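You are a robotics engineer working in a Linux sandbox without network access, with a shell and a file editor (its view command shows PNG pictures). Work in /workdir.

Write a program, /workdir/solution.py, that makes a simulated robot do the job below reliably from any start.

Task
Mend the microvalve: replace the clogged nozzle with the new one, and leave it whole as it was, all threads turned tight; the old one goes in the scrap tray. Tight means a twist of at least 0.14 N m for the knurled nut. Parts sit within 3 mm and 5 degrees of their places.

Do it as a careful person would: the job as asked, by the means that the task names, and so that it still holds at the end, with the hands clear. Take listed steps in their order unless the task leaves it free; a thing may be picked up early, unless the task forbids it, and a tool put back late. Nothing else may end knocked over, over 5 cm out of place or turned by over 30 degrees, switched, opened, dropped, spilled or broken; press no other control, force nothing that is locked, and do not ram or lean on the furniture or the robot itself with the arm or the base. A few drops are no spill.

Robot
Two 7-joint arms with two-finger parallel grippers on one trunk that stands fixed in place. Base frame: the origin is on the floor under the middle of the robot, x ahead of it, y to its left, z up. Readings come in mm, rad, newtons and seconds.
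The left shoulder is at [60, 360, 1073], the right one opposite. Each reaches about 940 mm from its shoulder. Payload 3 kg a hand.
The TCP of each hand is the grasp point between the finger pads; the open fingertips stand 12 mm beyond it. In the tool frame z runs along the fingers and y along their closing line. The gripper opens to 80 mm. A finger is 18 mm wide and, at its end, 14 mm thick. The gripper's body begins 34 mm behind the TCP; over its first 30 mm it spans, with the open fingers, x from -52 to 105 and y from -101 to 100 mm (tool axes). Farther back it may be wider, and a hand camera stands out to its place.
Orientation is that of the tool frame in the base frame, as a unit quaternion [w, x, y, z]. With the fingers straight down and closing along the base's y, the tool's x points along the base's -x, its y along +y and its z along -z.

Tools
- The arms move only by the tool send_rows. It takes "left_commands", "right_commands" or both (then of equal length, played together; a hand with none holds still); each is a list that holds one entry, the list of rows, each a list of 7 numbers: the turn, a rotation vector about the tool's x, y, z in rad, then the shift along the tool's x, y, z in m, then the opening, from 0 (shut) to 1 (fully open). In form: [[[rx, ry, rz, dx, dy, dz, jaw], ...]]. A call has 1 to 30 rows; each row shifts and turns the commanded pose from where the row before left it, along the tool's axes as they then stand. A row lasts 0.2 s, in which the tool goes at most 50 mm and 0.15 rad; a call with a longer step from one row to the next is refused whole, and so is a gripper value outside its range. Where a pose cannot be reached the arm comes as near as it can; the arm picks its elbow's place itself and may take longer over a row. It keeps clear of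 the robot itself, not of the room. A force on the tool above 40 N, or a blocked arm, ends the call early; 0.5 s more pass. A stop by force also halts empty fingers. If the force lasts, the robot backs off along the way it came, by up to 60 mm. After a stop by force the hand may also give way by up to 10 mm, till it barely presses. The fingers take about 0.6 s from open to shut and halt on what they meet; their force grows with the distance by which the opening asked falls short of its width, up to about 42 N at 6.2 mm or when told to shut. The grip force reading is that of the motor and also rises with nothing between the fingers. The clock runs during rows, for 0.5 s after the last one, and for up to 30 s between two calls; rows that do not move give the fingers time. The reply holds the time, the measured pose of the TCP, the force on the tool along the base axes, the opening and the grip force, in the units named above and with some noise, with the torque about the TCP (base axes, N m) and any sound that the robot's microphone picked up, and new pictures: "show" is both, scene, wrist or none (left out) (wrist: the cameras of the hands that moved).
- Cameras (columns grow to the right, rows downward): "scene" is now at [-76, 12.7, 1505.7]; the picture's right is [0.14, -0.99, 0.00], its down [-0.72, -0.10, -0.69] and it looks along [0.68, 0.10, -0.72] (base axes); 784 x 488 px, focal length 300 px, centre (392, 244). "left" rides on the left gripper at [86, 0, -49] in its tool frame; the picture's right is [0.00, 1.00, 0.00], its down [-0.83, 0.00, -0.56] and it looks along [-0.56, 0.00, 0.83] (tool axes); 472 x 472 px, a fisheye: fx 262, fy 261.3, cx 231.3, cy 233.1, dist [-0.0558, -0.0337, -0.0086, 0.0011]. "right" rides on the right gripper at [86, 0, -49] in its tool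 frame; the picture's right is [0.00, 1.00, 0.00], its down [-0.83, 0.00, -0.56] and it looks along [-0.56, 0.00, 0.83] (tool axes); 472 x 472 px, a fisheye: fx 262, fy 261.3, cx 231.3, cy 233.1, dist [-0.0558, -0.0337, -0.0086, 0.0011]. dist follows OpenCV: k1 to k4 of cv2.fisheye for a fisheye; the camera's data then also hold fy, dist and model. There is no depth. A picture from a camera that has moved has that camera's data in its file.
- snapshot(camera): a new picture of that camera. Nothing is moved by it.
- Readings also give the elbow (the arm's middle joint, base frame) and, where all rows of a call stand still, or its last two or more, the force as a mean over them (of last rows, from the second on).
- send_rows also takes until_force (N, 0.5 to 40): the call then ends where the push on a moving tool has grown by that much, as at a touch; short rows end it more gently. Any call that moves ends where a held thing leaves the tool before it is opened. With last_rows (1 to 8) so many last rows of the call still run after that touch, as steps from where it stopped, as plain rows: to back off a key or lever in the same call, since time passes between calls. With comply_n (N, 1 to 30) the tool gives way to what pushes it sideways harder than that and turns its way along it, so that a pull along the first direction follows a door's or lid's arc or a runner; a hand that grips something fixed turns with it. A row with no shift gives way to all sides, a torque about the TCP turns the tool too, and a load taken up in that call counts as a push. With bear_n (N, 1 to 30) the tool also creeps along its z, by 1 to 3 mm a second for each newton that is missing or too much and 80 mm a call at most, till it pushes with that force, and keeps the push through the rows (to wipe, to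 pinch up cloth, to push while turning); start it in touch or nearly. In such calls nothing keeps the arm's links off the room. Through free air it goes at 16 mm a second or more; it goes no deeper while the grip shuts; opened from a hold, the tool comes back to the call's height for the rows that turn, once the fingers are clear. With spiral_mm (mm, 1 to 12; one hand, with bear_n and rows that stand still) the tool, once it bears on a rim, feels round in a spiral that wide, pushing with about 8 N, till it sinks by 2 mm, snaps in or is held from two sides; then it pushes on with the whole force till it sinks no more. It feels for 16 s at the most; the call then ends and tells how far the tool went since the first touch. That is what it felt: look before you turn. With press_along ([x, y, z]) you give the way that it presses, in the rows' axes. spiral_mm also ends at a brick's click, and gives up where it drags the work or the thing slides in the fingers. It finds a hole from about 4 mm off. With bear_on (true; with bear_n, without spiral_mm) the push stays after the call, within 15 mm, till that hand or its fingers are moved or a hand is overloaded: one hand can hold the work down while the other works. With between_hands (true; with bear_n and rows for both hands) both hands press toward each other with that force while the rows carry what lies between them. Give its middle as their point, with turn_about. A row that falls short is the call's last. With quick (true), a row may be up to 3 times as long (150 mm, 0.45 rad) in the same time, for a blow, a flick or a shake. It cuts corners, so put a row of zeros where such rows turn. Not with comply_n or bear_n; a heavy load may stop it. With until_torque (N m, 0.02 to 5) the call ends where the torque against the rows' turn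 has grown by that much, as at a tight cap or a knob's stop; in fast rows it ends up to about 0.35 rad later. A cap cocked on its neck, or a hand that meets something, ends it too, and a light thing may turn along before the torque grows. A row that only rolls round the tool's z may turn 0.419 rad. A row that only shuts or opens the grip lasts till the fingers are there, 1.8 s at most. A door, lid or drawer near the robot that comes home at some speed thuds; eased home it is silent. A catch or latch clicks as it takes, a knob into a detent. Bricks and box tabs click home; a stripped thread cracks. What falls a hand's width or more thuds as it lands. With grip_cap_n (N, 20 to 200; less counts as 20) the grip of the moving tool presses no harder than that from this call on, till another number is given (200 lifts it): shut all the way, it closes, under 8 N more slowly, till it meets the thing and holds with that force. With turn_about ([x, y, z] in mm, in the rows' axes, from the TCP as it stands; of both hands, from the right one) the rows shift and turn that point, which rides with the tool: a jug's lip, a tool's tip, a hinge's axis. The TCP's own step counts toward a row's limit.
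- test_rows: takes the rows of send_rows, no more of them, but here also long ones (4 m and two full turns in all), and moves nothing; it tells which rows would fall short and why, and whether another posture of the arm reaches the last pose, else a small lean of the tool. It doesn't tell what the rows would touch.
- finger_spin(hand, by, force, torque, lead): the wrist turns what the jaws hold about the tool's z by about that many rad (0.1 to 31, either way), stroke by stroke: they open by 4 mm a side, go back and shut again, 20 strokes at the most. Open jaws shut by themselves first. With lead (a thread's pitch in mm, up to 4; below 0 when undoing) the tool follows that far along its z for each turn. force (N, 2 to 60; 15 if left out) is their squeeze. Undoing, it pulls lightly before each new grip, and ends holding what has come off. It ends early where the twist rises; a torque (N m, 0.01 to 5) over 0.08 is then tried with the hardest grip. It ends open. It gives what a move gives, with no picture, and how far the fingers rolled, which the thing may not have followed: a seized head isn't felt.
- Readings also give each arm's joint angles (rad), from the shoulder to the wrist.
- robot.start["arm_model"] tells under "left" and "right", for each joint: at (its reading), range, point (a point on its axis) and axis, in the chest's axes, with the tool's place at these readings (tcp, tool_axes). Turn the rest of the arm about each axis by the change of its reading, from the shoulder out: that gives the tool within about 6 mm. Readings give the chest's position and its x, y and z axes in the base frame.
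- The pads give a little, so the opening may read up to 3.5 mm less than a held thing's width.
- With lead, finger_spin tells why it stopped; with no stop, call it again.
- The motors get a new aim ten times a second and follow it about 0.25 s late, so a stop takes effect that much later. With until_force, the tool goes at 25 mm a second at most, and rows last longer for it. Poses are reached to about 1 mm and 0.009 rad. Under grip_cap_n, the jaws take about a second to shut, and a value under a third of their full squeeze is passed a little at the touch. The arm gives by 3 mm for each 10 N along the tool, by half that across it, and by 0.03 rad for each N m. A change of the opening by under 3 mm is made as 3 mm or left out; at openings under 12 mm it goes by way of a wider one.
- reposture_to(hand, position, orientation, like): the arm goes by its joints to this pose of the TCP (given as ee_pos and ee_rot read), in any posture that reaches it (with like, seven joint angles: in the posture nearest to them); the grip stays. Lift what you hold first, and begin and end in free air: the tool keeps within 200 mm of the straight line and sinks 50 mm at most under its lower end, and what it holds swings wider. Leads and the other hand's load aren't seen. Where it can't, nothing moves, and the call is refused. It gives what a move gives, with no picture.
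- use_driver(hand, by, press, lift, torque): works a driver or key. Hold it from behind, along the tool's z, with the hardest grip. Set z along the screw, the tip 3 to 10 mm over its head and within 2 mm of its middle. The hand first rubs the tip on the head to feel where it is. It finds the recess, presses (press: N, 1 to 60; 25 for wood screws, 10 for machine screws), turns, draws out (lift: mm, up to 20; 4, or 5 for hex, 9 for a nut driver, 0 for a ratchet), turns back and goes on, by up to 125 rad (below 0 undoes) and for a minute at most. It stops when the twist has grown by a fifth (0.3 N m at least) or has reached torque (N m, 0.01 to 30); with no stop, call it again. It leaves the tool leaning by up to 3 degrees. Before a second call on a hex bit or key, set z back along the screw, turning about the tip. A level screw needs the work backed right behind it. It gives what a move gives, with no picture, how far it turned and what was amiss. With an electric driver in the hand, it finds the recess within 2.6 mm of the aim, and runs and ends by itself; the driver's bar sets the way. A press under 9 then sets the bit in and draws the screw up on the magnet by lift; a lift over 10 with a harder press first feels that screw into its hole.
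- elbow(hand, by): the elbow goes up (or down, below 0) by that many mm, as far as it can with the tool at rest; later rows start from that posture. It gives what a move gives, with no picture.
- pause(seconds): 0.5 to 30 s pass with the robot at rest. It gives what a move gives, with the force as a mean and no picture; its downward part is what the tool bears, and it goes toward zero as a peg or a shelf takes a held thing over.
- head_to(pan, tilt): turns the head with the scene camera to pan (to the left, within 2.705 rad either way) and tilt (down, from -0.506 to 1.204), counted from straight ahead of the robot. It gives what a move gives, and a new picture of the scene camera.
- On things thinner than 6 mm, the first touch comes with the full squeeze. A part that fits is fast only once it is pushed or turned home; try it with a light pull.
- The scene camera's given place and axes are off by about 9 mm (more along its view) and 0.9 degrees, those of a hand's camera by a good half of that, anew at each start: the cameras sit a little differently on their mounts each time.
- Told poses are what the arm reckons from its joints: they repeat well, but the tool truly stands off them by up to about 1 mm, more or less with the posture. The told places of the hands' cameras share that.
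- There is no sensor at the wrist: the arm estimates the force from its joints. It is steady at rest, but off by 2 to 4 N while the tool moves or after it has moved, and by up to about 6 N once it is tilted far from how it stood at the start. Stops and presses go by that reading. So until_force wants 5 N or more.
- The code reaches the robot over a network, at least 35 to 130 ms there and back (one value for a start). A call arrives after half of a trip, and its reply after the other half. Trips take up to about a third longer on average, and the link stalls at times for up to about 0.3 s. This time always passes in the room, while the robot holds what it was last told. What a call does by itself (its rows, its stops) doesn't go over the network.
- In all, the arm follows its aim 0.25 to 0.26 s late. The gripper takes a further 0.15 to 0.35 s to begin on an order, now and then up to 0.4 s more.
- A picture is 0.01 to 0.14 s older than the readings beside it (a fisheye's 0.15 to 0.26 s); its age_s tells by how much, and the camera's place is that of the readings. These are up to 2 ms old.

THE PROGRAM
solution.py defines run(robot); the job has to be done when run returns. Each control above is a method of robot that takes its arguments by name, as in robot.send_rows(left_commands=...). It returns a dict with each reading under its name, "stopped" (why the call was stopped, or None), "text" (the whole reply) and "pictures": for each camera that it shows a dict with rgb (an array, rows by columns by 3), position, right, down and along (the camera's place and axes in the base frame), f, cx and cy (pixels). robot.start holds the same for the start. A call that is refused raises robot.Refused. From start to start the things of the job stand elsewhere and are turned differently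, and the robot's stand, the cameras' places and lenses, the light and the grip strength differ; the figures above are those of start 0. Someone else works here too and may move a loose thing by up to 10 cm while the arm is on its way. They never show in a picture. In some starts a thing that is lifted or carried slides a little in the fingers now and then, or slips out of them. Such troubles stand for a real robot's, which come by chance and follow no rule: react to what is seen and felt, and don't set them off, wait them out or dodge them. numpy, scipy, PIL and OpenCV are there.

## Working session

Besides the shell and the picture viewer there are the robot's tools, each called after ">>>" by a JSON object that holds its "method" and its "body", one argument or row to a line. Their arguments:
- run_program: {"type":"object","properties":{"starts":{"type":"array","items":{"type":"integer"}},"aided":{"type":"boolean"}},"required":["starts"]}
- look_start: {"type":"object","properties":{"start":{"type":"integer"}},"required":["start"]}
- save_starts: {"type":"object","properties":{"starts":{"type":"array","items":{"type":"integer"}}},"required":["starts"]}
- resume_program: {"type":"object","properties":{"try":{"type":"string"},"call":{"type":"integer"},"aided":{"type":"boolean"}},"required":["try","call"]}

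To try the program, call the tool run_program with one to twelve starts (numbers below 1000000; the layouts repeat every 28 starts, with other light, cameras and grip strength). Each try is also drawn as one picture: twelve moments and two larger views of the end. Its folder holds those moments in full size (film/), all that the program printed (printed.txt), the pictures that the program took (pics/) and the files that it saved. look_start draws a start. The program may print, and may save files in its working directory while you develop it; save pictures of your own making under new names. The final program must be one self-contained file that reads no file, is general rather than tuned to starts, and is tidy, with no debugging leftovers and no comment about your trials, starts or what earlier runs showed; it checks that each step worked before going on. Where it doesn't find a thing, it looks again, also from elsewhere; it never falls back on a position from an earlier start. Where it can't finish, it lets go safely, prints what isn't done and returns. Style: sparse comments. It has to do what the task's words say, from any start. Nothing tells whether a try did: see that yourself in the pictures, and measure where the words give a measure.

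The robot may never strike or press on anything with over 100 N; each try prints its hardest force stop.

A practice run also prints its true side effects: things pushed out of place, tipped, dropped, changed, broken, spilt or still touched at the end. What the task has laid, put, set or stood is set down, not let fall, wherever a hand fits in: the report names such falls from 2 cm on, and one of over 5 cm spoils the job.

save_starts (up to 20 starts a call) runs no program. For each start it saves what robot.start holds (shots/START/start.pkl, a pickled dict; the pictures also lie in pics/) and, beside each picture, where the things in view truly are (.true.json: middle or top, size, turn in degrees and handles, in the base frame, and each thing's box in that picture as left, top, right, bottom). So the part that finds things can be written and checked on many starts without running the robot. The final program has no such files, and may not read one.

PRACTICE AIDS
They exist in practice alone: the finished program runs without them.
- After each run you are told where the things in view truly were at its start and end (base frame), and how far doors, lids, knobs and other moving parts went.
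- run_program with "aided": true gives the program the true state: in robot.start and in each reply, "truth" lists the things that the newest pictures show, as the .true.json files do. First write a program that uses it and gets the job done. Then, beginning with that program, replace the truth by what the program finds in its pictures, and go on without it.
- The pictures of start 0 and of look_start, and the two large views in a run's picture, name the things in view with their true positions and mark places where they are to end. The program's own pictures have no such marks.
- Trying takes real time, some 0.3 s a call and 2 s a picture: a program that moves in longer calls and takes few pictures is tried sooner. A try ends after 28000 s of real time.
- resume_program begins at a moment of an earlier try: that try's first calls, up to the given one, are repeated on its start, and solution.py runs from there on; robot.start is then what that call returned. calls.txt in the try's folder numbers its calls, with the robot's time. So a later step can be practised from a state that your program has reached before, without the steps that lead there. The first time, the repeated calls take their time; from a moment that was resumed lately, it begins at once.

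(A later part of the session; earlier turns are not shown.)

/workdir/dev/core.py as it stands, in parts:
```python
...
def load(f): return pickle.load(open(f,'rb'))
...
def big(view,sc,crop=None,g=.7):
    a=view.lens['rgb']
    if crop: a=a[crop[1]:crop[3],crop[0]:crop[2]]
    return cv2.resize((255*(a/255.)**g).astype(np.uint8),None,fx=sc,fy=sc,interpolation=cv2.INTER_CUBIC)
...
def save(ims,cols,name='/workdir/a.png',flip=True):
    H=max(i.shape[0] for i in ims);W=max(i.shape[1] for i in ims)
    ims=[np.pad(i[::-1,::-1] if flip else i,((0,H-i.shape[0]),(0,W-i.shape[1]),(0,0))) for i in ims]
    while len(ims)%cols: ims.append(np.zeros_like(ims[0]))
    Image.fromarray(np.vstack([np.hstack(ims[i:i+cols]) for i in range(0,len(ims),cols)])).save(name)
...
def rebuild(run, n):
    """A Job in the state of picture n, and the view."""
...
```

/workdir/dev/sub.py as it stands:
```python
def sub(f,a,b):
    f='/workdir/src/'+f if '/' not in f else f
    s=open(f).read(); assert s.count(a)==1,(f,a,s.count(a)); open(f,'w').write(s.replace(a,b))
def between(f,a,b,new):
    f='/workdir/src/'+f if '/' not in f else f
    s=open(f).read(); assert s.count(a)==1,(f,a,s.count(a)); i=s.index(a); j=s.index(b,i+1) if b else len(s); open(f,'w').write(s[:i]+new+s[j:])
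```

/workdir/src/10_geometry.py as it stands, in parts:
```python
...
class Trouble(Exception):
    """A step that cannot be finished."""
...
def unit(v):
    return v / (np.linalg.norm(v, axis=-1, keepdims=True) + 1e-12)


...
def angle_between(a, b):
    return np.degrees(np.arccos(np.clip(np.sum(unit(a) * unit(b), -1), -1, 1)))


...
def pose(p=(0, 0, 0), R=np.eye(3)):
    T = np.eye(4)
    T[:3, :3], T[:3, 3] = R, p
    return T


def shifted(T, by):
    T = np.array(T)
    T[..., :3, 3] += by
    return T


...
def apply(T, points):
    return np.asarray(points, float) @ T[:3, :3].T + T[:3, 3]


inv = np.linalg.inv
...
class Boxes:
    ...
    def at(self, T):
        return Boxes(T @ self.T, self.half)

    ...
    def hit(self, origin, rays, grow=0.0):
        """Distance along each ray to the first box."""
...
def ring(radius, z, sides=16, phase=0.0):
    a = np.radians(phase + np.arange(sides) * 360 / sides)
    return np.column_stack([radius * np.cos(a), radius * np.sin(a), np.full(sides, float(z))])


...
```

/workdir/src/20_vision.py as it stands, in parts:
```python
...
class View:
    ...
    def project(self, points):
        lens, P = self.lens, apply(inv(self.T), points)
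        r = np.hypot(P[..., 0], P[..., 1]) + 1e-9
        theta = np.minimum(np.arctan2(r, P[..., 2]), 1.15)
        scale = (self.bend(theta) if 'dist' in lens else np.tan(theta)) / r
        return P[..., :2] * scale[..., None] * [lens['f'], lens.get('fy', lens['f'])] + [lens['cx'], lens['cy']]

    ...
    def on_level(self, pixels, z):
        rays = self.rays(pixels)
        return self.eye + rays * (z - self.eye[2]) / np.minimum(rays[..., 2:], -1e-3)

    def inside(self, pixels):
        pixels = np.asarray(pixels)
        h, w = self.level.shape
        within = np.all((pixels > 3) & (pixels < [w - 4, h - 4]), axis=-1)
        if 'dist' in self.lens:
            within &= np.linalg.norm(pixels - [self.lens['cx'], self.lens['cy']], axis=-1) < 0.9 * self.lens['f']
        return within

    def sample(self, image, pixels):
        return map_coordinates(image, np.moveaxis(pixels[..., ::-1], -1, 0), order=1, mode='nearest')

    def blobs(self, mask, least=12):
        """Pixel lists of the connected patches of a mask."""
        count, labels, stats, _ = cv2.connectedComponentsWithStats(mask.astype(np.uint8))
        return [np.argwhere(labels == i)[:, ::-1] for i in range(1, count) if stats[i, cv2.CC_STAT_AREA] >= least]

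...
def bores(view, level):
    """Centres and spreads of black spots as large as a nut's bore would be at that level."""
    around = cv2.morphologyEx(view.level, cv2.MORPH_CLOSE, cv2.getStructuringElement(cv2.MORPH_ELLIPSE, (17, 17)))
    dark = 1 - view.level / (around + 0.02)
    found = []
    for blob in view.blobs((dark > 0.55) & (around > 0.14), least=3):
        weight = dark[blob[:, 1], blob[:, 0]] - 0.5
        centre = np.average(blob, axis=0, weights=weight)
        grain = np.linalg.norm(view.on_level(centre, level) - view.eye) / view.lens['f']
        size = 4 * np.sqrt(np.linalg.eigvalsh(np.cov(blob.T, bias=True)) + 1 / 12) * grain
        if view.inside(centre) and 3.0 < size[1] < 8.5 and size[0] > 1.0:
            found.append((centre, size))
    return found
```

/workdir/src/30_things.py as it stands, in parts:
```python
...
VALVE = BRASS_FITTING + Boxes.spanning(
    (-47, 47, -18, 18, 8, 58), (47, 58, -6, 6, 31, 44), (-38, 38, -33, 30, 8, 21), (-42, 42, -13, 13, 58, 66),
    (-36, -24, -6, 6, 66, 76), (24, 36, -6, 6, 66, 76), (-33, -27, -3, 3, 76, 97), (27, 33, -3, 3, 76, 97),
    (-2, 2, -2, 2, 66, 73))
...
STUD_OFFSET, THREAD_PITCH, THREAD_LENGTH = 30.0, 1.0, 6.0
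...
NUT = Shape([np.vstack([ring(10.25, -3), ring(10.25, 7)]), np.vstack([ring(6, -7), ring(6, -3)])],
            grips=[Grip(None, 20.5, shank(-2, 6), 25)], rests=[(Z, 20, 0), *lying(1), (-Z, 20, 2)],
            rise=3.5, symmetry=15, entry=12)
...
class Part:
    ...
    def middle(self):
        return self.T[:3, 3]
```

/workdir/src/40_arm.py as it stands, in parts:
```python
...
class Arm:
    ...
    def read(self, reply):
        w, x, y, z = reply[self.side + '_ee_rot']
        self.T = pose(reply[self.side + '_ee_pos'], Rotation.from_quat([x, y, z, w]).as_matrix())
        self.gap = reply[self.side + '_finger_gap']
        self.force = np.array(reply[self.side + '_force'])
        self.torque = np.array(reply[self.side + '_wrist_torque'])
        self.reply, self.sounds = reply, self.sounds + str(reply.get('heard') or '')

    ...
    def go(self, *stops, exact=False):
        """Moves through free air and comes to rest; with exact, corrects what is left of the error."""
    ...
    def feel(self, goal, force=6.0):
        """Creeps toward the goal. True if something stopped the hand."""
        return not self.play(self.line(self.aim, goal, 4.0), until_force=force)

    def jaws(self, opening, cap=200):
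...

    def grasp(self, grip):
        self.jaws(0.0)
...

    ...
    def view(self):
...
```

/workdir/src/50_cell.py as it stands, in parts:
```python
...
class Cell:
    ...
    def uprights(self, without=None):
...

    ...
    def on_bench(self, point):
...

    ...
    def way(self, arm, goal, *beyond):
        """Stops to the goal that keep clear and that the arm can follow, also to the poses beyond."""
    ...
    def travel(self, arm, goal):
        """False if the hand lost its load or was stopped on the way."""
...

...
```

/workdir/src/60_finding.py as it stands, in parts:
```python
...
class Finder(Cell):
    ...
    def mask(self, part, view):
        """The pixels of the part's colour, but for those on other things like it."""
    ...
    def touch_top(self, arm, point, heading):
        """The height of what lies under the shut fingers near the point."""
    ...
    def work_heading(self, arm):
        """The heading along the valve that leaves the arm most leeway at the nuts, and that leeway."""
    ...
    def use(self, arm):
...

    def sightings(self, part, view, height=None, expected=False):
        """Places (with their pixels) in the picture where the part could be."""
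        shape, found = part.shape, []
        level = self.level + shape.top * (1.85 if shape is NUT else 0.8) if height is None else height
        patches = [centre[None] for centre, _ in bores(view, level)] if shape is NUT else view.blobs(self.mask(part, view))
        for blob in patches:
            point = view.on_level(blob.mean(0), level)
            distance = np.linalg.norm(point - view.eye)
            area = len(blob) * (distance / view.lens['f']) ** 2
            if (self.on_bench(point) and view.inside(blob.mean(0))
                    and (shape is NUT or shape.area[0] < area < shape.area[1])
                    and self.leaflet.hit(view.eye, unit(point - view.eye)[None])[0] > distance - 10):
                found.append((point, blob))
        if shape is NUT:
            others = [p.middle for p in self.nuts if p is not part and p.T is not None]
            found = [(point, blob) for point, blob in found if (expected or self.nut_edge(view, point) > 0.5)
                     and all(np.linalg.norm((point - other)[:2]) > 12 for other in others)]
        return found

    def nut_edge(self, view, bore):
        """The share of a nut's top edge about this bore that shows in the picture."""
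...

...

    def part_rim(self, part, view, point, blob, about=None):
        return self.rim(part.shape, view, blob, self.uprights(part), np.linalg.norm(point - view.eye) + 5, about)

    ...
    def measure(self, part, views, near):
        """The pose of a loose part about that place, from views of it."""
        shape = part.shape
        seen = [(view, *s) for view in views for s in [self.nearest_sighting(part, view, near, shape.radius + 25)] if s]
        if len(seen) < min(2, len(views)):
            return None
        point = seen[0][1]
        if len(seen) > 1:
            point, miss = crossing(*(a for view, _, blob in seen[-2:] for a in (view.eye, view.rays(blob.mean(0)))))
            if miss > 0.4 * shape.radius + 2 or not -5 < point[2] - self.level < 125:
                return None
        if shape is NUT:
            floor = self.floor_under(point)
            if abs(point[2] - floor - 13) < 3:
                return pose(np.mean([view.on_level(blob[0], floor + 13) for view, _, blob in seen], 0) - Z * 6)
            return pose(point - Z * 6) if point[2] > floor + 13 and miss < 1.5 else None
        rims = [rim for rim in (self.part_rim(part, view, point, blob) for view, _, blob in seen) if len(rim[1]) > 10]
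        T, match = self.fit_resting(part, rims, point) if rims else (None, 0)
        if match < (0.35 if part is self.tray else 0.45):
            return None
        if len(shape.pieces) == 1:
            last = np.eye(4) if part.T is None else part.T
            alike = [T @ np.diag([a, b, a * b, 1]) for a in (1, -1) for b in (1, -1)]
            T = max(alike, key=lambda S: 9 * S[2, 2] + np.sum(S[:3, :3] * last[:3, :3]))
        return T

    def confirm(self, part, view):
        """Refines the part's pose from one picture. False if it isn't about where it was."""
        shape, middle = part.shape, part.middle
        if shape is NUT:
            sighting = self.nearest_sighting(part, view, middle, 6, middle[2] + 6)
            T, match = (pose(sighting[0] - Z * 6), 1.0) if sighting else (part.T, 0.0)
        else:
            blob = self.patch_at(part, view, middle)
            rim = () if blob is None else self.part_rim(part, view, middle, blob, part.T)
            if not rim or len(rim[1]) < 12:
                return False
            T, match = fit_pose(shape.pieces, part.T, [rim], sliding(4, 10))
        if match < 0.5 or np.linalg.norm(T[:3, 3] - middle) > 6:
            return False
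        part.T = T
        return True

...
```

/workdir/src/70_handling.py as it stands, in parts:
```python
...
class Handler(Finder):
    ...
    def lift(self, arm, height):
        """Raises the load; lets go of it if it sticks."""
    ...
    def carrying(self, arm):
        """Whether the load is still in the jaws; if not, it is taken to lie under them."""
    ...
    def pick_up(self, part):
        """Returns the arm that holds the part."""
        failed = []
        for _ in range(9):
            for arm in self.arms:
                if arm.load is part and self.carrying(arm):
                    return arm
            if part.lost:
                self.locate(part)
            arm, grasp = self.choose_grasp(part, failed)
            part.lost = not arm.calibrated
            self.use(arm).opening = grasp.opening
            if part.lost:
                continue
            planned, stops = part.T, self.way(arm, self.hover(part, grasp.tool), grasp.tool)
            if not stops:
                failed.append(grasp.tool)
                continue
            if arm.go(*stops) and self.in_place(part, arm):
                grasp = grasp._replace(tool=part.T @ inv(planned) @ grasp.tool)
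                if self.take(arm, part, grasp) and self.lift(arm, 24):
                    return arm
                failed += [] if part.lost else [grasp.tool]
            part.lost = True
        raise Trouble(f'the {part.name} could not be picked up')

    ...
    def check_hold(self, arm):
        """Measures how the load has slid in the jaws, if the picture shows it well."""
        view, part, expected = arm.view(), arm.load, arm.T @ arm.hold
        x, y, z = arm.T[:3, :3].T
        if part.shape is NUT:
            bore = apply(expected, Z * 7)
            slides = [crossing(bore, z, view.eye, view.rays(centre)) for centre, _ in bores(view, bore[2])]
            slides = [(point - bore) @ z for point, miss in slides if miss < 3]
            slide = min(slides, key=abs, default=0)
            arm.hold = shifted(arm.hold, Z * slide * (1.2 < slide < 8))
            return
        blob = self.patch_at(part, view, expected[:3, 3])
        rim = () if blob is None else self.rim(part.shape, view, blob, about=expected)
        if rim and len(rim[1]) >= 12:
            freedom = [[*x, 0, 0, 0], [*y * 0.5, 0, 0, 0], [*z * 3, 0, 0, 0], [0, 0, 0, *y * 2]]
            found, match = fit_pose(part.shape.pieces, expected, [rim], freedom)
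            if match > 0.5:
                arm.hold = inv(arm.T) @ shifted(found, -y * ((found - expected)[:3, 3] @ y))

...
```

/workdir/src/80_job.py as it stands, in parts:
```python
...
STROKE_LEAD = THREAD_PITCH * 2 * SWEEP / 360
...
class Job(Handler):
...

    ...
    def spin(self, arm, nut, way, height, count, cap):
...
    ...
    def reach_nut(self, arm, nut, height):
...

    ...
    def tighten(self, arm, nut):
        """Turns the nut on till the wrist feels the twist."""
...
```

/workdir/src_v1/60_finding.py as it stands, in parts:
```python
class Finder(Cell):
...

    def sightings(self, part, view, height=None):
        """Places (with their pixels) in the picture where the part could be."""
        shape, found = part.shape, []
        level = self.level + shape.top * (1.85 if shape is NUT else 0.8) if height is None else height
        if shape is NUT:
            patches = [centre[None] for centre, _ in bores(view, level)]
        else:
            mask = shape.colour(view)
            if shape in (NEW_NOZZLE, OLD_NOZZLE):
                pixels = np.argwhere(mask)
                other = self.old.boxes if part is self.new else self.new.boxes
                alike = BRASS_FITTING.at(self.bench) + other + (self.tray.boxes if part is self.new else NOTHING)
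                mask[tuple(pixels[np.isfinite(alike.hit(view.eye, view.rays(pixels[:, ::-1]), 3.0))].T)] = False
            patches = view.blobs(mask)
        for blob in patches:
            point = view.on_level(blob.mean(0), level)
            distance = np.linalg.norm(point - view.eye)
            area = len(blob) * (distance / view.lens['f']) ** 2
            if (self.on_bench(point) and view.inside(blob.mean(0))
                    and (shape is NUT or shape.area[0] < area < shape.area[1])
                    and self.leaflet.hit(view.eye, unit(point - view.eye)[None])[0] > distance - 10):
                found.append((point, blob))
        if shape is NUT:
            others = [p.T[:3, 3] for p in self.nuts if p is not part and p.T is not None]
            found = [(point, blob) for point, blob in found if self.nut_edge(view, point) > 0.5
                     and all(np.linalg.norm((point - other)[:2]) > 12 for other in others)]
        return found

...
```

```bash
        side = max((rest[0] for rest in part.shape.rests), key=lambda up: up @ R[2])
        lean, R = angle_between(R @ side, Z), swing(R @ side, Z) @ R
        part.T = pose([*part.middle[:2], self.floor_under(part.middle) + part.shape.below(R)], R)
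        part.lost = lean > 6 or not self.in_place(part, arm)
        return True

    def put_aside(self, arm, reachers=None):
        tool = self.choose_placing(arm, self.free_spots(arm, reachers or [self.main]))
        if tool is None:
            raise Trouble(f'there is no room to set the {arm.load.name} down')
        return self.set_down(arm, tool)

    def park(self, part):
        """Sets a part down out of the way, or sees that it has fallen where it does no harm."""
        for _ in range(5):
            if part.lost:
                self.locate(part)
                corners = apply(inv(self.bench) @ part.T, part.shape.corners)
                if corners[:, 2].max() < 60 or np.linalg.norm(corners[:, :2], axis=1).min() > 150:
                    return
            if self.put_aside(self.pick_up(part)) and not part.lost:
                return
        raise Trouble(f'the {part.name} could not be set aside')
EOF
cat > src/80_job.py <<'EOF'


# ---------------------------------------------------------------- the job

SWEEP = 52.0
STROKE_LEAD = THREAD_PITCH * 2 * SWEEP / 360
RUNNING_GRIP, HARDEST_PUSH, TIGHT = 30.0, 34.0, 0.24  # N, N, N m


class Job(Handler):
    def seated_grasp(self, part, heading=None):
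        """The fitting grasp of a part that sits on the valve."""
        shape, grip = part.shape, part.shape.grips[0]
        heading = self.work_heading(self.main)[0] + shape.flats if heading is None else heading
        tool = pose(part.middle + Z * shape.hold[2, 3], hand_axes(heading))
        return Grasp(tool, grip.width + 12, grip, inv(tool) @ part.T)

    def take_off(self, part):
        """Lifts a part off the valve and leaves it in the main hand, unless it slips out."""
        arm = self.use(self.main)
        for _ in range(4):
            seat, grasp = part.T, self.seated_grasp(part)
            arm.opening = grasp.opening
            self.travel(arm, self.hover(part, grasp.tool))
            if self.take(arm, part, grasp) and self.lift(arm, part.shape.entry + 10):
                part.fitted = False
                return
            if part.lost:
                arm.jaws(grasp.opening)
                part.T = seat
                if not self.seated(part):
                    return
        raise Trouble(f'the {part.name} does not come off')

    def seated(self, part):
        """Whether the pictures show the part in its place on the valve."""
        seat = part.T = self.bench @ part.seat
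        if not self.confirm(part, self.main.view()):
            self.locate(part)
        part.fitted = np.linalg.norm(part.middle - seat[:3, 3]) < 3.5 and angle_between(part.T[:3, 2], Z) < 8
        part.T, part.lost = seat if part.fitted else part.T, False
        return part.fitted

    def stroke(self, arm, point, way, cap):
        """Opens, swings back, grips and turns the nut; way 1 undoes it. Ends holding."""
        middle, wide = self.work_heading(arm)[0], NUT.grips[0].width + 7
        start, end = middle - way * SWEEP, middle + way * SWEEP
        now = middle + wrap(bearing(-arm.aim[:3, 0]) - middle)
        back = [pose(arm.aim[:3, 3], hand_axes(h)) for h in np.linspace(now, start, 2 + int(abs(now - start) / 21.5))[1:]]
        back += [pose(point, hand_axes(start))] * 2
        forth = [pose(point, hand_axes(h)) for h in np.linspace(start, end, 6)]
        forth += [shifted(forth[-1], Z * way * STROKE_LEAD)] * 2
        done = arm.play([arm.aim] + back + forth, [wide] * (1 + len(back)) + [0.0] * len(forth), grip_cap_n=cap)
        return done and arm.holds(NUT.grips[0])

    def spin(self, arm, nut, way, height, count, cap):
        """Strokes from that height over the nut's seat. Returns the height reached, or None if the jaws find no nut."""
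        misses, seat = 0, apply(self.bench, nut.seat[:3, 3])
        while count > 0 and misses < 3:
            if self.stroke(arm, nut.middle + Z * (NUT.hold[2, 3] + height), way, cap):
                across = arm.T[:3, 1] * [1, 1, 0]
                offset = nut.middle - seat + 0.5 * across * (across @ (arm.T - arm.aim)[:3, 3])
                nut.T = pose(seat + np.clip(offset, -2, 2))
                height = float(np.clip(height + way * STROKE_LEAD, 0, THREAD_LENGTH))
                count -= 1
            else:
                misses += 1
        return height if count == 0 else None

    def reach_nut(self, arm, nut, height):
        tool = shifted(self.seated_grasp(nut).tool, Z * height)
        arm.opening = NUT.grips[0].width + 10
        self.travel(arm, shifted(tool, Z * 25))
        arm.go(shifted(tool, Z * 15), exact=True)
        if all(arm.feel(tool, force) and arm.T[2, 3] > tool[2, 3] + 3 for force in (7, 9)):
            raise Trouble('the fingers do not get round a nut')

    def unscrew(self, nut, height=0.0):
        """Leaves the nut in the main hand, unless it slips out."""
        arm = self.use(self.main)
        self.reach_nut(arm, nut, height)
        count = int((THREAD_LENGTH - height) / STROKE_LEAD) + 2
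        for _ in range(10):
            height, count = self.spin(arm, nut, 1, height, count, 200), 2
            if height is None:
                break
            tool = arm.aim
            arm.load, arm.grip, arm.hold = nut, NUT.grips[0], NUT.hold
            if not arm.feel(shifted(tool, Z * 5), 7) and arm.T[2, 3] > tool[2, 3] + 3.5:
                self.lift(arm, 15)
                nut.fitted = False
                return
            if not self.carrying(arm):
                return
            arm.load = None
            arm.go(tool)
        raise Trouble('a nut does not come off')

    def tighten(self, arm, nut):
        """Turns the nut on till the wrist feels the twist."""
        start = self.seated_grasp(nut, self.work_heading(arm)[0] + SWEEP - 5).tool
        for _ in range(3):
            arm.jaws(NUT.grips[0].width + 7)
            arm.go(start)
            if arm.twist(2 * SWEEP - 15, TIGHT, THREAD_PITCH):
                return True
        return False

    def screw_on(self, nut):
        """Runs down a nut that rests on its stud, and checks its twist and its height."""
        arm, height = self.main, THREAD_LENGTH
        arm.load, nut.T = None, self.bench @ nut.seat
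        for _ in range(3):
            held = self.spin(arm, nut, -1, height, int(height / STROKE_LEAD) + 2, RUNNING_GRIP) is not None
            tight = held and self.tighten(arm, nut)
            arm.jaws(NUT.grips[0].width + 7)
            arm.go(shifted(arm.aim, Z * 22))
            top = held and self.touch_top(arm, nut.middle + Z * NUT.top, self.work_heading(arm)[0])
            if not top:
                nut.fitted, nut.lost = False, True
                return False
            height = float(np.clip(top - nut.middle[2] - NUT.top, 0, THREAD_LENGTH))
            if tight and height < 1.2:
                return True
            self.reach_nut(arm, nut, height)
        self.unscrew(nut, height)
        return False

    def fasten(self, nut):
        for _ in range(3):
            self.put_on(nut)
            if self.screw_on(nut):
                return
        raise Trouble('a nut does not run down its stud')

    def insert(self, arm):
        """Lowers the load into its place, feeling round for it if it lands on the rim."""
        shape, tool = arm.load.shape, self.seat_pose(arm.load, arm.hold)
        home = {NUT: THREAD_LENGTH + 2.5, HOOD: 5.0}.get(shape, 2.5)
        arm.go(shifted(tool, Z * (shape.entry + 5)), exact=True)
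        for force, search in ((6, False), (9, False), (6, True), (9, False), (6, True)):
            if search:
                arm.play([arm.aim] * 3, bear_n=8, spiral_mm=4)
            arm.feel(pose([*arm.aim[:2, 3], tool[2, 3] - 3], tool[:3, :3]), force)
            if not self.carrying(arm):
                return False
            if arm.T[2, 3] < tool[2, 3] + home:
                return True
        self.lift(arm, shape.entry + 10)
        return False

    def put_on(self, part):
        """Fetches a part and brings it to its place on the valve; ends holding it there."""
        for _ in range(10):
            arm = self.pick_up(part)
            if self.ready(arm) and self.travel(arm, shifted(self.seat_pose(part, arm.hold), Z * (part.shape.entry + 18))):
                self.check_hold(arm)
                if self.carrying(arm) and self.ready(arm) and self.insert(arm):
                    part.fitted = True
                    return
            if self.carrying(arm):
                self.put_aside(arm)
        raise Trouble(f'the {part.name} does not go into its place')

    def lay_in(self, part):
        for _ in range(3):
            self.put_on(part)
            self.let_go(self.main)
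            if self.seated(part):
                return
        raise Trouble(f'the {part.name} does not stay in its place')

    def press(self, arm):
        """Pushes straight down from a touch, harder step by step, till something snaps."""
        start, rest = arm.aim, arm.force
        for _ in range(12):
            push = arm.force - rest
            if 'snap' in arm.sounds or np.linalg.norm(arm.force) > HARDEST_PUSH:
                break
            if not arm.play([shifted(arm.aim, [*push[:2] / 10, -2.0 if push[2] < 25 else -1.2])] * 3):
                break
        arm.play(arm.line(arm.aim, pose([*arm.T[:2, 3], start[2, 3] - 1], start[:3, :3]), 5) + [start] * 0)

    def snap_on_hood(self):
        arm, hood = self.main, self.hood
        arm.sounds = ''
        self.put_on(hood)
        self.press(arm)
        self.let_go(arm)
        hood.T = self.bench @ hood.seat
        middle = hood.middle + Z * HOOD.top
        for _ in range(3):
            top = self.touch_top(arm, middle, self.work_heading(arm)[0])
            if top is None or top > middle[2] + 5:
                break
            if top < middle[2] + (1.2 if 'snap' in arm.sounds else 0.6):
                return
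            arm.sounds = ''
            arm.feel(shifted(arm.aim, -Z * 30))
            self.press(arm)
        raise Trouble('the hood has not snapped home')

    def in_tray(self):
        """Looks whether the clogged nozzle lies in the scrap tray."""
        if self.old.lost:
            self.locate(self.old)
        local = np.abs(apply(inv(self.tray.T), self.old.middle))
        return local[0] < 50 and local[1] < 40 and local[2] < 15

    def scrap(self):
        """Takes the clogged nozzle to the tray, by way of the bench if it has to change hands."""
        for _ in range(10):
            if not any(arm.load for arm in self.arms) and self.in_tray():
                return
            arm = self.pick_up(self.old)
            spots = [(np.hypot(x, y) / 4, apply(self.tray.T, (x, y, -7))) for x in (-25, 0, 25) for y in (-15, 0, 15)]
            tool = self.choose_placing(arm, spots)
            if tool is None:
                self.put_aside(arm, self.arms)
            elif self.travel(arm, shifted(tool, Z * 75)):
                if self.confirm(self.tray, arm.view()):
                    self.set_down(arm, tool)
                else:
                    self.locate(self.tray)
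            self.carrying(arm)
        raise Trouble('the clogged nozzle is not in the scrap tray')

    def steps(self):
        yield 'find the things', self.survey
        yield 'take the hood off', lambda: (self.take_off(self.hood), self.park(self.hood))
        for nut in self.nuts:
            yield 'take a nut off', lambda nut=nut: (self.unscrew(nut), self.park(nut))
        yield 'take the heater plate off', lambda: (self.take_off(self.plate), self.park(self.plate))
        yield 'scrap the clogged nozzle', lambda: (self.take_off(self.old), self.scrap())
        yield 'seat the new nozzle', lambda: self.lay_in(self.new)
        yield 'put the heater plate back', lambda: self.lay_in(self.plate)
        for nut in self.nuts[::-1]:
            yield 'screw a nut on tight', lambda nut=nut: self.fasten(nut)
        yield 'snap the hood on', self.snap_on_hood

    def clear_hands(self):
        for arm in self.arms:
            try:
                if self.bench is not None and self.carrying(arm):
                    self.put_aside(arm)
                arm.jaws(max(arm.gap, 40.0))
                self.withdraw(arm)
            except (Trouble, self.robot.Refused) as trouble:
                print(f'The {arm.side} hand is not clear: {trouble}.')


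def run(robot):
    job = Job(robot)
    steps = list(job.steps())
    for done, (_, step) in enumerate(steps):
        try:
            step()
        except (Trouble, robot.Refused) as trouble:
            print(f'Stopped: {trouble}. Not done:', ', '.join(name for name, _ in steps[done:]))
            break
    job.clear_hands()
EOF
python3 - <<'EOF'
exec(open('/workdir/dev/sub.py').read())
sub('80_job.py', " + [start] * 0)", ")")
sub('30_things.py', "self.grips, self.rests, self.symmetry, self.entry = grips, rests, symmetry, entry", "self.grips, self.rests, self.flats, self.symmetry, self.entry = grips, rests, flats, symmetry, entry")
sub('60_finding.py', """        last = part.T
        if last is not None and""", """        last, part.lost = part.T, True
        if last is not None and""")
EOF
sed -n '/def note_tray/,$p' src/60_finding.py
```

```text
    def note_tray(self, views):
        for point, _ in self.sightings(self.tray, views[0]) + self.sightings(self.tray, views[-1]):
            T = self.measure(self.tray, views, point)
            if T is not None:
                self.tray.T = T
                return

    def locate(self, part):
        """Finds a loose part: where it was last, and failing that all over the bench."""
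        last, part.lost = part.T, True
        if last is not None and self.inspect(part, self.use(self.arm_for(last[:3, 3])), last[:3, 3]):
            return
        part.T, tried = None, []
        for place in ((0, -90), (180, 0), (-180, -50), (0, 90), (200, -140)):
            point = apply(self.bench, (*place, 10))
            arm, views = self.use(self.arm_for(point)), []
            for _ in range(2):
                views.append(self.look(arm, point, (260, 320), views))
                if part is not self.tray:
                    self.note_tray(views[-1:])
                for spot, _ in self.sightings(part, views[-1]):
                    if all(np.linalg.norm(spot - t) > 25 for t in tried):
                        tried.append(spot)
                        part.T = None if last is None else pose(spot, last[:3, :3])
                        if self.inspect(part, self.use(self.arm_for(spot)), spot):
                            return
                        part.T = None
                arm = self.use(arm)
        raise Trouble(f'the {part.name} was not found')

    def arm_for(self, point):
        """The main arm, unless the place is out of its reach."""
        if self.main.wrist(pose(point + Z * 10, FINGERS_DOWN))[0] < STRETCH + 60:
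            return self.main
        return self.nearer_arm(point)

    def survey(self):
        arm, views = self.find_valve()
        self.main = arm
        if self.work_heading(arm)[1] < 10:
            self.main = max(self.arms, key=lambda a: self.work_heading(a)[1])
        if self.main is not arm:
            self.withdraw(arm)
            arm = self.active = self.main
            views = self.overhead_pair(arm, self.hood.middle)
        if not self.measure_leaflet(views):
            self.leaflet = Boxes.spanning((-350, 350, 120, 200, 0, OVERHEAD)).at(self.bench)
        self.note_tray(views)
        self.calibrate(arm, views)
        self.measure_leaflet(views)
        self.note_tray(views)
        if self.tray.T is None:
            self.locate(self.tray)
        for point, _ in self.sightings(self.new, views[0]):
            if self.nearest_sighting(self.new, views[1], point, 12):
                self.new.T, self.new.lost = pose(point), True
        if self.new.T is None:
            self.locate(self.new)
```

```bash
cd /workdir && cat > /tmp/n.py <<'EOF'
exec(open('/workdir/dev/core.py').read())
import os
tp=[];fp=[];miss=[]
for f in sorted(glob.glob('runs/021_*/v*.pkl')):
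    run=f.split('/')[1]; n=int(f[-7:-4]); d=load(f)
    if d['bench'] is None or n<7: continue
    J,A,v=rebuild(run,n)
    if A.load: continue
    nuts=[np.array(t['centre'],float) for t in d['truth'] if t['name']=='knurled nut' and t['centre'][2]<745]
    seen=set()
    for c,size in bores(v,J.level+13):
        p=v.on_level(c,J.level+13)
        if not J.on_bench(p): continue
        dist=np.linalg.norm(p-v.eye)
        if J.leaflet.hit(v.eye, unit(p - v.eye)[None])[0] < dist - 10: continue
        e=J.nut_edge(v,p); k=[i for i,q in enumerate(nuts) if np.linalg.norm((q-p)[:2])<7]
        (tp if k else fp).append((e,dist,run,n,*apply(inv(J.bench),p)[:2].round())); seen|=set(k)
    for i,q in enumerate(nuts):
        if i not in seen and v.inside(v.project(q)): miss.append((run[4:],n,round(np.linalg.norm(q-v.eye)),round(angle_between(q-v.eye,-Z))))
for name,L in (('tp',tp),('fp',fp)):
    e=np.array([x[0] for x in L]); D=np.array([x[1] for x in L])
    for lo,hi in ((0,170),(170,260),(260,999)): print(name,lo,np.histogram(e[(D>lo)&(D<=hi)],np.arange(0,1.11,.1))[0])
print([x for x in tp if x[0]<.55 and x[1]<260]); print([x for x in fp if x[0]>.5][:25]); print([m for m in miss if m[2]<300 and m[3]<55])
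EOF
python3 /tmp/n.py 2>&1 | sed 's/np.float64//g' | cut -c1-2500
```

```text
tp 0 [ 0  0  0  1  0  5  3 16  7 10 30]
tp 170 [0 0 1 0 0 1 2 2 4 1 2]
tp 260 [0 0 0 0 0 0 0 1 0 1 0]
fp 0 [86 38 47 69 43 39  9 19 14 22  6]
fp 170 [105 109 108 112  66  55  26  35  23  17   1]
fp 260 [151 105 119 102  59  41  20  16   1   5   0]
[((0.53125), (162.23478683476037), '021_start11', 46, (-37.0), (-119.0)), ((0.53125), (122.06077599187213), '021_start12', 13, (180.0), (-40.0)), ((0.3125), (128.75964260362645), '021_start7', 12, (131.0), (-190.0)), ((0.25), (238.45241098416633), '021_start7', 16, (130.0), (-192.0)), ((0.5), (127.67978133250165), '021_start8', 28, (-170.0), (-191.0))]
[((0.75), (178.84309872046583), '021_start0', 8, (-46.0), (-16.0)), ((0.59375), (155.40058000769673), '021_start0', 14, (38.0), (-18.0)), ((0.9375), (166.52547021702946), '021_start0', 19, (-22.0), (-2.0)), ((0.65625), (308.95982454456185), '021_start0', 19, (-107.0), (-222.0)), ((0.6875), (190.18307820983682), '021_start0', 19, (2.0), (-40.0)), ((0.6875), (208.24941013649715), '021_start0', 19, (41.0), (-37.0)), ((0.78125), (234.86977076126342), '021_start0', 19, (88.0), (-26.0)), ((0.625), (173.44681601479158), '021_start0', 25, (-30.0), (-21.0)), ((0.6875), (173.24295823536107), '021_start0', 25, (-30.0), (23.0)), ((0.71875), (287.571735435072), '021_start0', 33, (-52.0), (50.0)), ((0.9375), (270.27762790764245), '021_start0', 33, (-6.0), (50.0)), ((0.53125), (130.70211844606806), '021_start0', 34, (24.0), (-24.0)), ((0.75), (149.03138449782915), '021_start0', 34, (25.0), (9.0)), ((0.59375), (122.04685900826739), '021_start0', 35, (-24.0), (-21.0)), ((0.9375), (154.0787921968355), '021_start0', 35, (5.0), (22.0)), ((1.0), (154.72321515316827), '021_start0', 35, (11.0), (22.0)), ((0.84375), (158.99967556809887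), '021_start0', 35, (16.0), (26.0)), ((0.53125), (130.09213035043896), '021_start0', 35, (27.0), (-20.0)), ((0.96875), (161.27286136079263), '021_start0', 35, (28.0), (25.0)), ((1.0), (161.42271579113248), '021_start0', 35, (35.0), (22.0)), ((0.5625), (135.7139332925516), '021_start0', 36, (-25.0), (-22.0)), ((0.90625), (165.57703443798795), '021_start0', 36, (19.0), (21.0)), ((1.0), (165.08732366359934), '021_start0', 36, (26.0), (19.0)), ((1.0), (175.78405595125932), '021_start0', 38, (-21.0), (16.0)), ((0.9375), (176.74053766963868), '021_start0', 38, (24.0), (17.0))]
[('start0', 14, 114, 18), ('start0', 19, 265, 54), ('start0', 25, 222, 41), ('start2', 15, 99, 15), ('start2', 17, 95, 16)]
```

```bash
cd /workdir && cat > /tmp/n.py <<'EOF'
exec(open('/workdir/dev/core.py').read())
tp=[];fp=[]
def feats(v,p):
    face=v.project(np.array([p+ring(r,1,24) for r in (5,6.5,8)])); L=np.log(v.sample(v.level,face)+.05)
    return np.median(np.exp(L)-.05), np.percentile(L,90)-np.percentile(L,10), np.abs(v.sample(v.red,face)).mean(), np.abs(v.sample(v.yellow,face)).mean()
for f in sorted(glob.glob('runs/021_*/v*.pkl')):
    run=f.split('/')[1]; n=int(f[-7:-4]); d=load(f)
    if d['bench'] is None or n<7: continue
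    J,A,v=rebuild(run,n)
    if A.load: continue
    nuts=[np.array(t['centre'],float) for t in d['truth'] if t['name']=='knurled nut' and t['centre'][2]<745]
    for c,size in bores(v,J.level+13):
        p=v.on_level(c,J.level+13)
        if not J.on_bench(p): continue
        dist=np.linalg.norm(p-v.eye)
        if (J.leaflet+VALVE.at(J.bench)).hit(v.eye, unit(p - v.eye)[None],2)[0] < dist - 10: continue
        e=J.nut_edge(v,p); k=[i for i,q in enumerate(nuts) if np.linalg.norm((q-p)[:2])<7]
        x0,y0=np.clip(c.astype(int)-35,0,402)
        (tp if k else fp).append((e,dist,*feats(v,p),*size,big(v,2,(x0,y0,x0+70,y0+70))))
T=np.array([x[:-1] for x in tp]);F=np.array([x[:-1] for x in fp]); print(len(T),len(F))
print('edge dist level spread red yellow s0 s1'); print(np.percentile(T,[0,3,50,97,100],axis=0)); print(np.percentile(F,[0,3,50,97,100],axis=0))
ok=(F[:,0]>.25)&(F[:,3]<.6)&(F[:,4]<.12); print(ok.sum())
o=np.argsort(T[:,0]); ims=[tp[i][-1] for i in o[:8]]+[tp[i][-1] for i in np.argsort(-T[:,3])[:4]]+[tp[i][-1] for i in np.argsort(-T[:,1])[:4]]
k=np.flatnonzero(ok); k=k[np.argsort(-F[k,0])][:24]; ims+=[fp[i][-1] for i in k]; print(F[k])
save(ims,8)
EOF
python3 /tmp/n.py 2>&1 | sed 's/np.float64//g' | cut -c1-200
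```

```text
87 1260
edge dist level spread red yellow s0 s1
[[  0.25 118.24   0.33   0.07   0.     0.     1.52   3.32]
 [  0.52 118.65   0.46   0.09   0.     0.     1.74   4.57]
 [  0.91 130.63   0.85   0.21   0.01   0.01   4.49   7.27]
 [  1.   249.82   2.03   0.57   0.05   0.03   5.66   7.97]
 [  1.   273.29   2.15   0.66   0.05   0.17   5.79   8.19]]
[[  0.    93.05   0.05   0.07   0.     0.     1.01   3.  ]
 [  0.   111.26   0.17   0.15   0.     0.01   1.11   3.09]
 [  0.25 229.63   0.55   0.76   0.02   0.02   2.26   4.83]
 [  0.82 404.23   1.13   1.8    0.49   0.68   5.22   8.14]
 [  1.   618.71   1.4    2.29   0.65   0.79   7.45   8.49]]
180
[[  1.   121.34   0.59   0.52   0.04   0.16   1.91   5.13]
 [  1.   123.38   0.57   0.53   0.04   0.15   4.32   8.21]
 [  0.97 182.19   0.55   0.59   0.03   0.05   2.17   7.77]
 [  0.97 120.59   0.6    0.54   0.04   0.15   2.51   5.33]
 [  0.97 123.25   0.6    0.51   0.04   0.17   4.31   7.75]
 [  0.94 125.08   0.57   0.57   0.04   0.16   1.44   5.7 ]
 [  0.94 178.26   0.53   0.48   0.02   0.03   1.21   3.32]
 [  0.94 121.16   0.62   0.42   0.04   0.17   1.82   4.96]
 [  0.94 138.59   0.74   0.56   0.03   0.1    2.92   6.07]
 [  0.91 180.08   0.54   0.55   0.02   0.03   1.52   3.27]
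 [  0.91 140.18   0.75   0.52   0.02   0.1    1.81   6.22]
 [  0.91 140.13   0.5    0.59   0.02   0.03   1.07   3.92]
 [  0.88 120.25   0.59   0.41   0.04   0.16   2.36   4.75]
 [  0.88 145.18   0.76   0.56   0.02   0.1    1.33   5.68]
 [  0.88 178.25   0.53   0.49   0.02   0.03   1.69   3.74]
 [  0.88 124.9    0.59   0.55   0.04   0.17   1.65   5.03]
 [  0.84 182.42   0.59   0.59   0.03   0.07   4.47   7.55]
 [  0.84 247.8    0.32   0.49   0.01   0.02   2.75   3.09]
 [  0.81 161.14   0.57   0.39   0.04   0.18   1.52   4.18]
 [  0.81 186.59   0.4    0.54   0.05   0.23   3.85   6.13]
 [  0.81 151.15   0.16   0.42   0.06   0.01   3.33   4.76]
 [  0.81 162.44   0.61   0.31   0.04   0.17   1.96   3.51]
 [  0.81 178.9    0.53   0.4    0.02   0.03   1.85   3.44]
 [  0.78 160.51   0.55   0.4    0.04   0.16   1.26   3.77]]
```

View /workdir/a.png

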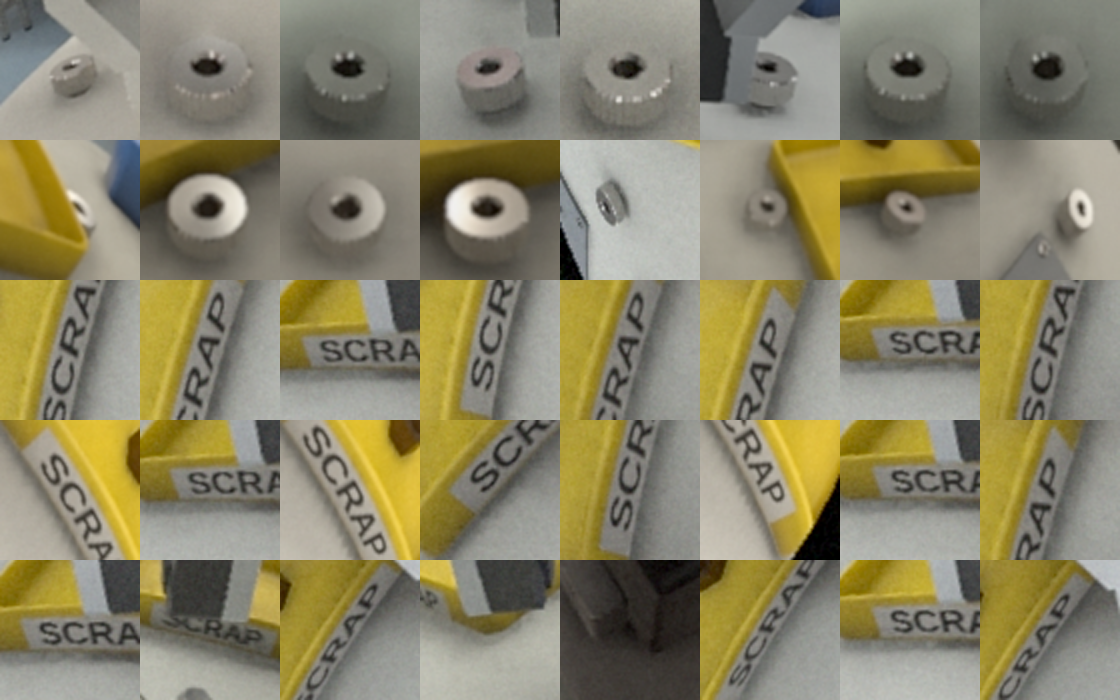

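```bash
cd /workdir && cat > /tmp/e3.py <<'EOF'
exec(open('/workdir/dev/sub.py').read())
F='60_finding.py'
between(F, "    def sightings(", "    def part_rim", '''    def sightings(self, part, view, height=None):
        """Where in the picture the part could be, the likeliest first: place, pixels and doubt."""
        shape, found = part.shape, []
        level = self.level + shape.top * (1.85 if shape is NUT else 0.8) if height is None else height
        patches = [centre[None] for centre in bores(view, level)] if shape is NUT else view.blobs(self.mask(part, view))
        screens = self.uprights(part) if shape is NUT else self.leaflet
        for blob in patches:
            point = view.on_level(blob.mean(0), level)
            distance = np.linalg.norm(point - view.eye)
            if (self.on_bench(point) and view.inside(blob.mean(0))
                    and screens.hit(view.eye, unit(point - view.eye)[None], 2.0)[0] > distance):
                area = len(blob) * (distance / view.lens['f']) ** 2
                doubt = nut_doubt(view, point) if shape is NUT else float(not shape.area[0] < area < shape.area[1])
                if doubt < 0.8:
                    found.append((point, blob, doubt))
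        return sorted(found, key=lambda f: f[2])

    def nearest_sighting(self, part, view, near, within):
        height = near[2] + 6 * (part.shape is NUT)
        found = [(distance + 100 * doubt, point, blob) for point, blob, doubt in self.sightings(part, view, height)
                 for distance in [np.linalg.norm((point - near)[:2])] if distance < within]
        if not found:
            return None
        _, point, blob = min(found, key=lambda f: f[0])
        return np.array([*point[:2], near[2]]), blob

''')
sub(F, "self.nearest_sighting(part, view, near, shape.radius + 25)", "self.nearest_sighting(part, view, near, 110)")
sub(F, '''            sighting = self.nearest_sighting(part, view, middle, 6, middle[2] + 6)
            T, match = (pose(sighting[0] - Z * 6), 1.0) if sighting else (part.T, 0.0)
''', '''            spots = [view.on_level(centre, middle[2] + 6) - Z * 6 for centre in bores(view, middle[2] + 6)]
            T, match = pose(min(spots, key=lambda p: np.linalg.norm(p - middle), default=middle)), len(spots)
''')
sub(F, "        for point, _ in self.sightings(self.tray, views[0]) +", "        for point, _, _ in self.sightings(self.tray, views[0]) +")
sub(F, "                for spot, _ in self.sightings(part, views[-1]):\n                    if all(np.linalg.norm(spot - t) > 25 for t in tried):\n",
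       "                for spot, _, _ in self.sightings(part, views[-1])[:3]:\n                    spot[2] = self.level + part.shape.top\n                    if all(np.linalg.norm(spot - t) > 25 for t in tried):\n")
sub(F, "        for point, _ in self.sightings(self.new, views[0]):", "        for point, _, _ in self.sightings(self.new, views[0]):")
sub('70_handling.py', "for centre, _ in bores(view, bore[2])]", "for centre in bores(view, bore[2])]")
sub('70_handling.py', """                if arm.load is part and self.carrying(arm):
                    return arm""", """                if arm.load is part and self.carrying(arm):
                    return self.use(arm)""")
sub('20_vision.py', '"""Centres and spreads of black', '"""Centres of black')
sub('20_vision.py', """            found.append((centre, size))
    return found
""", '''            found.append(centre)
    return found


def nut_doubt(view, bore):
    """0 if a plain steel face with a round edge shows about the bore, up to 1 if not."""
    face = view.project(np.array([bore + ring(r, 1, 24) for r in (5, 6.5, 8)]))
    level, red, yellow = (view.sample(image, face) for image in (view.level, view.red, view.yellow))
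    dark, bright = np.percentile(level, (10, 90)) + 0.05
    if np.abs(red).mean() > 0.08 or np.abs(yellow).mean() > 0.08 or dark < 0.28 or bright > 2 * dark:
        return 1.0
    circles = view.project(np.array([bore + ring(r, 1, 32) for r in np.arange(7.5, 13, 0.5)]))
    levels = np.log(view.sample(view.level, circles) + 0.05)
    return np.mean(np.abs(levels[3:] - levels[:-3]).max(0) < 0.1)
''')
J='80_job.py'
between(J, "    def reach_nut(", "    def tighten(", '''    def reach_nut(self, arm, nut, height):
        """Brings the open jaws round a nut at that height on its stud. False if something is in their way."""
        tool = shifted(self.seated_grasp(nut).tool, Z * height)
        arm.opening = NUT.grips[0].width + 10
        self.travel(arm, shifted(tool, Z * 25))
        arm.go(shifted(tool, Z * 15), exact=True)
        if all(arm.feel(tool, force) and arm.T[2, 3] > tool[2, 3] + 3 for force in (7, 9)):
            arm.go(shifted(tool, Z * 25))
            return False
        return True

    def unscrew(self, nut, height=0.0):
        """Leaves the nut in the main hand, unless it slips out and falls off its stud."""
        arm, grip = self.use(self.main), NUT.grips[0]
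        if not self.reach_nut(arm, nut, height):
            raise Trouble('the fingers do not get round a nut')
        count = int((THREAD_LENGTH - height) / STROKE_LEAD) + 2
        for _ in range(10):
            reached, count = self.spin(arm, nut, 1, height, count, 200), 2
            if reached is None:
                break
            height, tool, seat = reached, arm.aim, nut.T
            arm.load, arm.grip, arm.hold = nut, grip, NUT.hold
            if not arm.feel(shifted(tool, Z * 5), 7) and arm.T[2, 3] > tool[2, 3] + 3.5 and self.lift(arm, 15):
                nut.fitted = False
                return
            if self.carrying(arm):
                arm.load = None
                arm.go(tool)
                continue
            nut.T = seat
            if not (self.reach_nut(arm, nut, height) and arm.grasp(grip)):
                break
            nut.fitted, nut.lost = True, False
        else:
            raise Trouble('a nut does not come off')
        self.leave_stud(arm, nut)

    def leave_stud(self, arm, nut):
        """Backs away from a stud on which the jaws found no nut."""
        arm.jaws(NUT.grips[0].width + 7)
        arm.go(shifted(arm.aim, Z * 25))
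        nut.T = pose([*nut.middle[:2], self.level + NUT.top])
        nut.fitted, nut.lost = False, True

''')
between(J, "            held = self.spin(arm, nut, -1", "            height = float(np.clip(top", '''            if self.spin(arm, nut, -1, height, int(height / STROKE_LEAD) + 2, RUNNING_GRIP) is None:
                self.leave_stud(arm, nut)
                return False
            tight = self.tighten(arm, nut)
            arm.go(shifted(arm.aim, Z * 22))
            top = self.touch_top(arm, nut.middle + Z * NUT.top, self.work_heading(arm)[0])
            if top is None:
                raise Trouble('a nut is not felt on its stud')
''')
sub(J, """            self.reach_nut(arm, nut, height)
        self.unscrew(nut, height)""", """            if not self.reach_nut(arm, nut, height):
                break
        self.unscrew(nut, height)""")
EOF
python3 /tmp/e3.py
cat > /tmp/n.py <<'EOF'
exec(open('/workdir/dev/core.py').read())
tp=[];fp=[];miss=[]
for f in sorted(glob.glob('runs/021_*/v*.pkl')):
    run=f.split('/')[1]; n=int(f[-7:-4]); d=load(f)
    if d['bench'] is None or n<7: continue
    J,A,v=rebuild(run,n)
    if A.load: continue
    for p in J.nuts: p.T=None
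    nuts=[np.array(t['centre'],float) for t in d['truth'] if t['name']=='knurled nut' and t['centre'][2]<745]; seen=set()
    for p,b,e in J.sightings(J.nuts[0],v):
        k=[i for i,q in enumerate(nuts) if np.linalg.norm((q-p)[:2])<7]; seen|=set(k)
        x0,y0=np.clip(b[0].astype(int)-35,0,402)
        (tp if k else fp).append((e,np.linalg.norm(p-v.eye),big(v,2,(x0,y0,x0+70,y0+70))))
    for i,q in enumerate(nuts):
        if i not in seen and v.inside(v.project(q)):
            x0,y0=np.clip(v.project(q).astype(int)-35,0,402); miss.append((np.linalg.norm(q-v.eye),big(v,2,(x0,y0,x0+70,y0+70))))
print(len(tp),len(fp),len(miss)); fp.sort(key=lambda f:f[0]); miss.sort(key=lambda m:m[0]); print(np.round([f[:2] for f in fp[:16]],2).tolist(), [round(m[0]) for m in miss[:16]])
save([f[-1] for f in fp[:16]]+[m[-1] for m in miss[:16]],8)
EOF
python3 /tmp/n.py 2>&1 | cut -c1-600
```

```text
85 169 65
[[0.03, 171.88], [0.03, 182.28], [0.06, 178.35], [0.09, 140.2], [0.09, 180.17], [0.12, 178.34], [0.16, 247.89], [0.19, 178.99], [0.22, 154.93], [0.25, 260.09], [0.25, 180.49], [0.25, 286.68], [0.25, 333.71], [0.25, 284.7], [0.28, 160.65], [0.28, 259.92]] [95, 99, 114, 169, 176, 177, 179, 179, 183, 188, 188, 220, 222, 226, 227, 251]
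```

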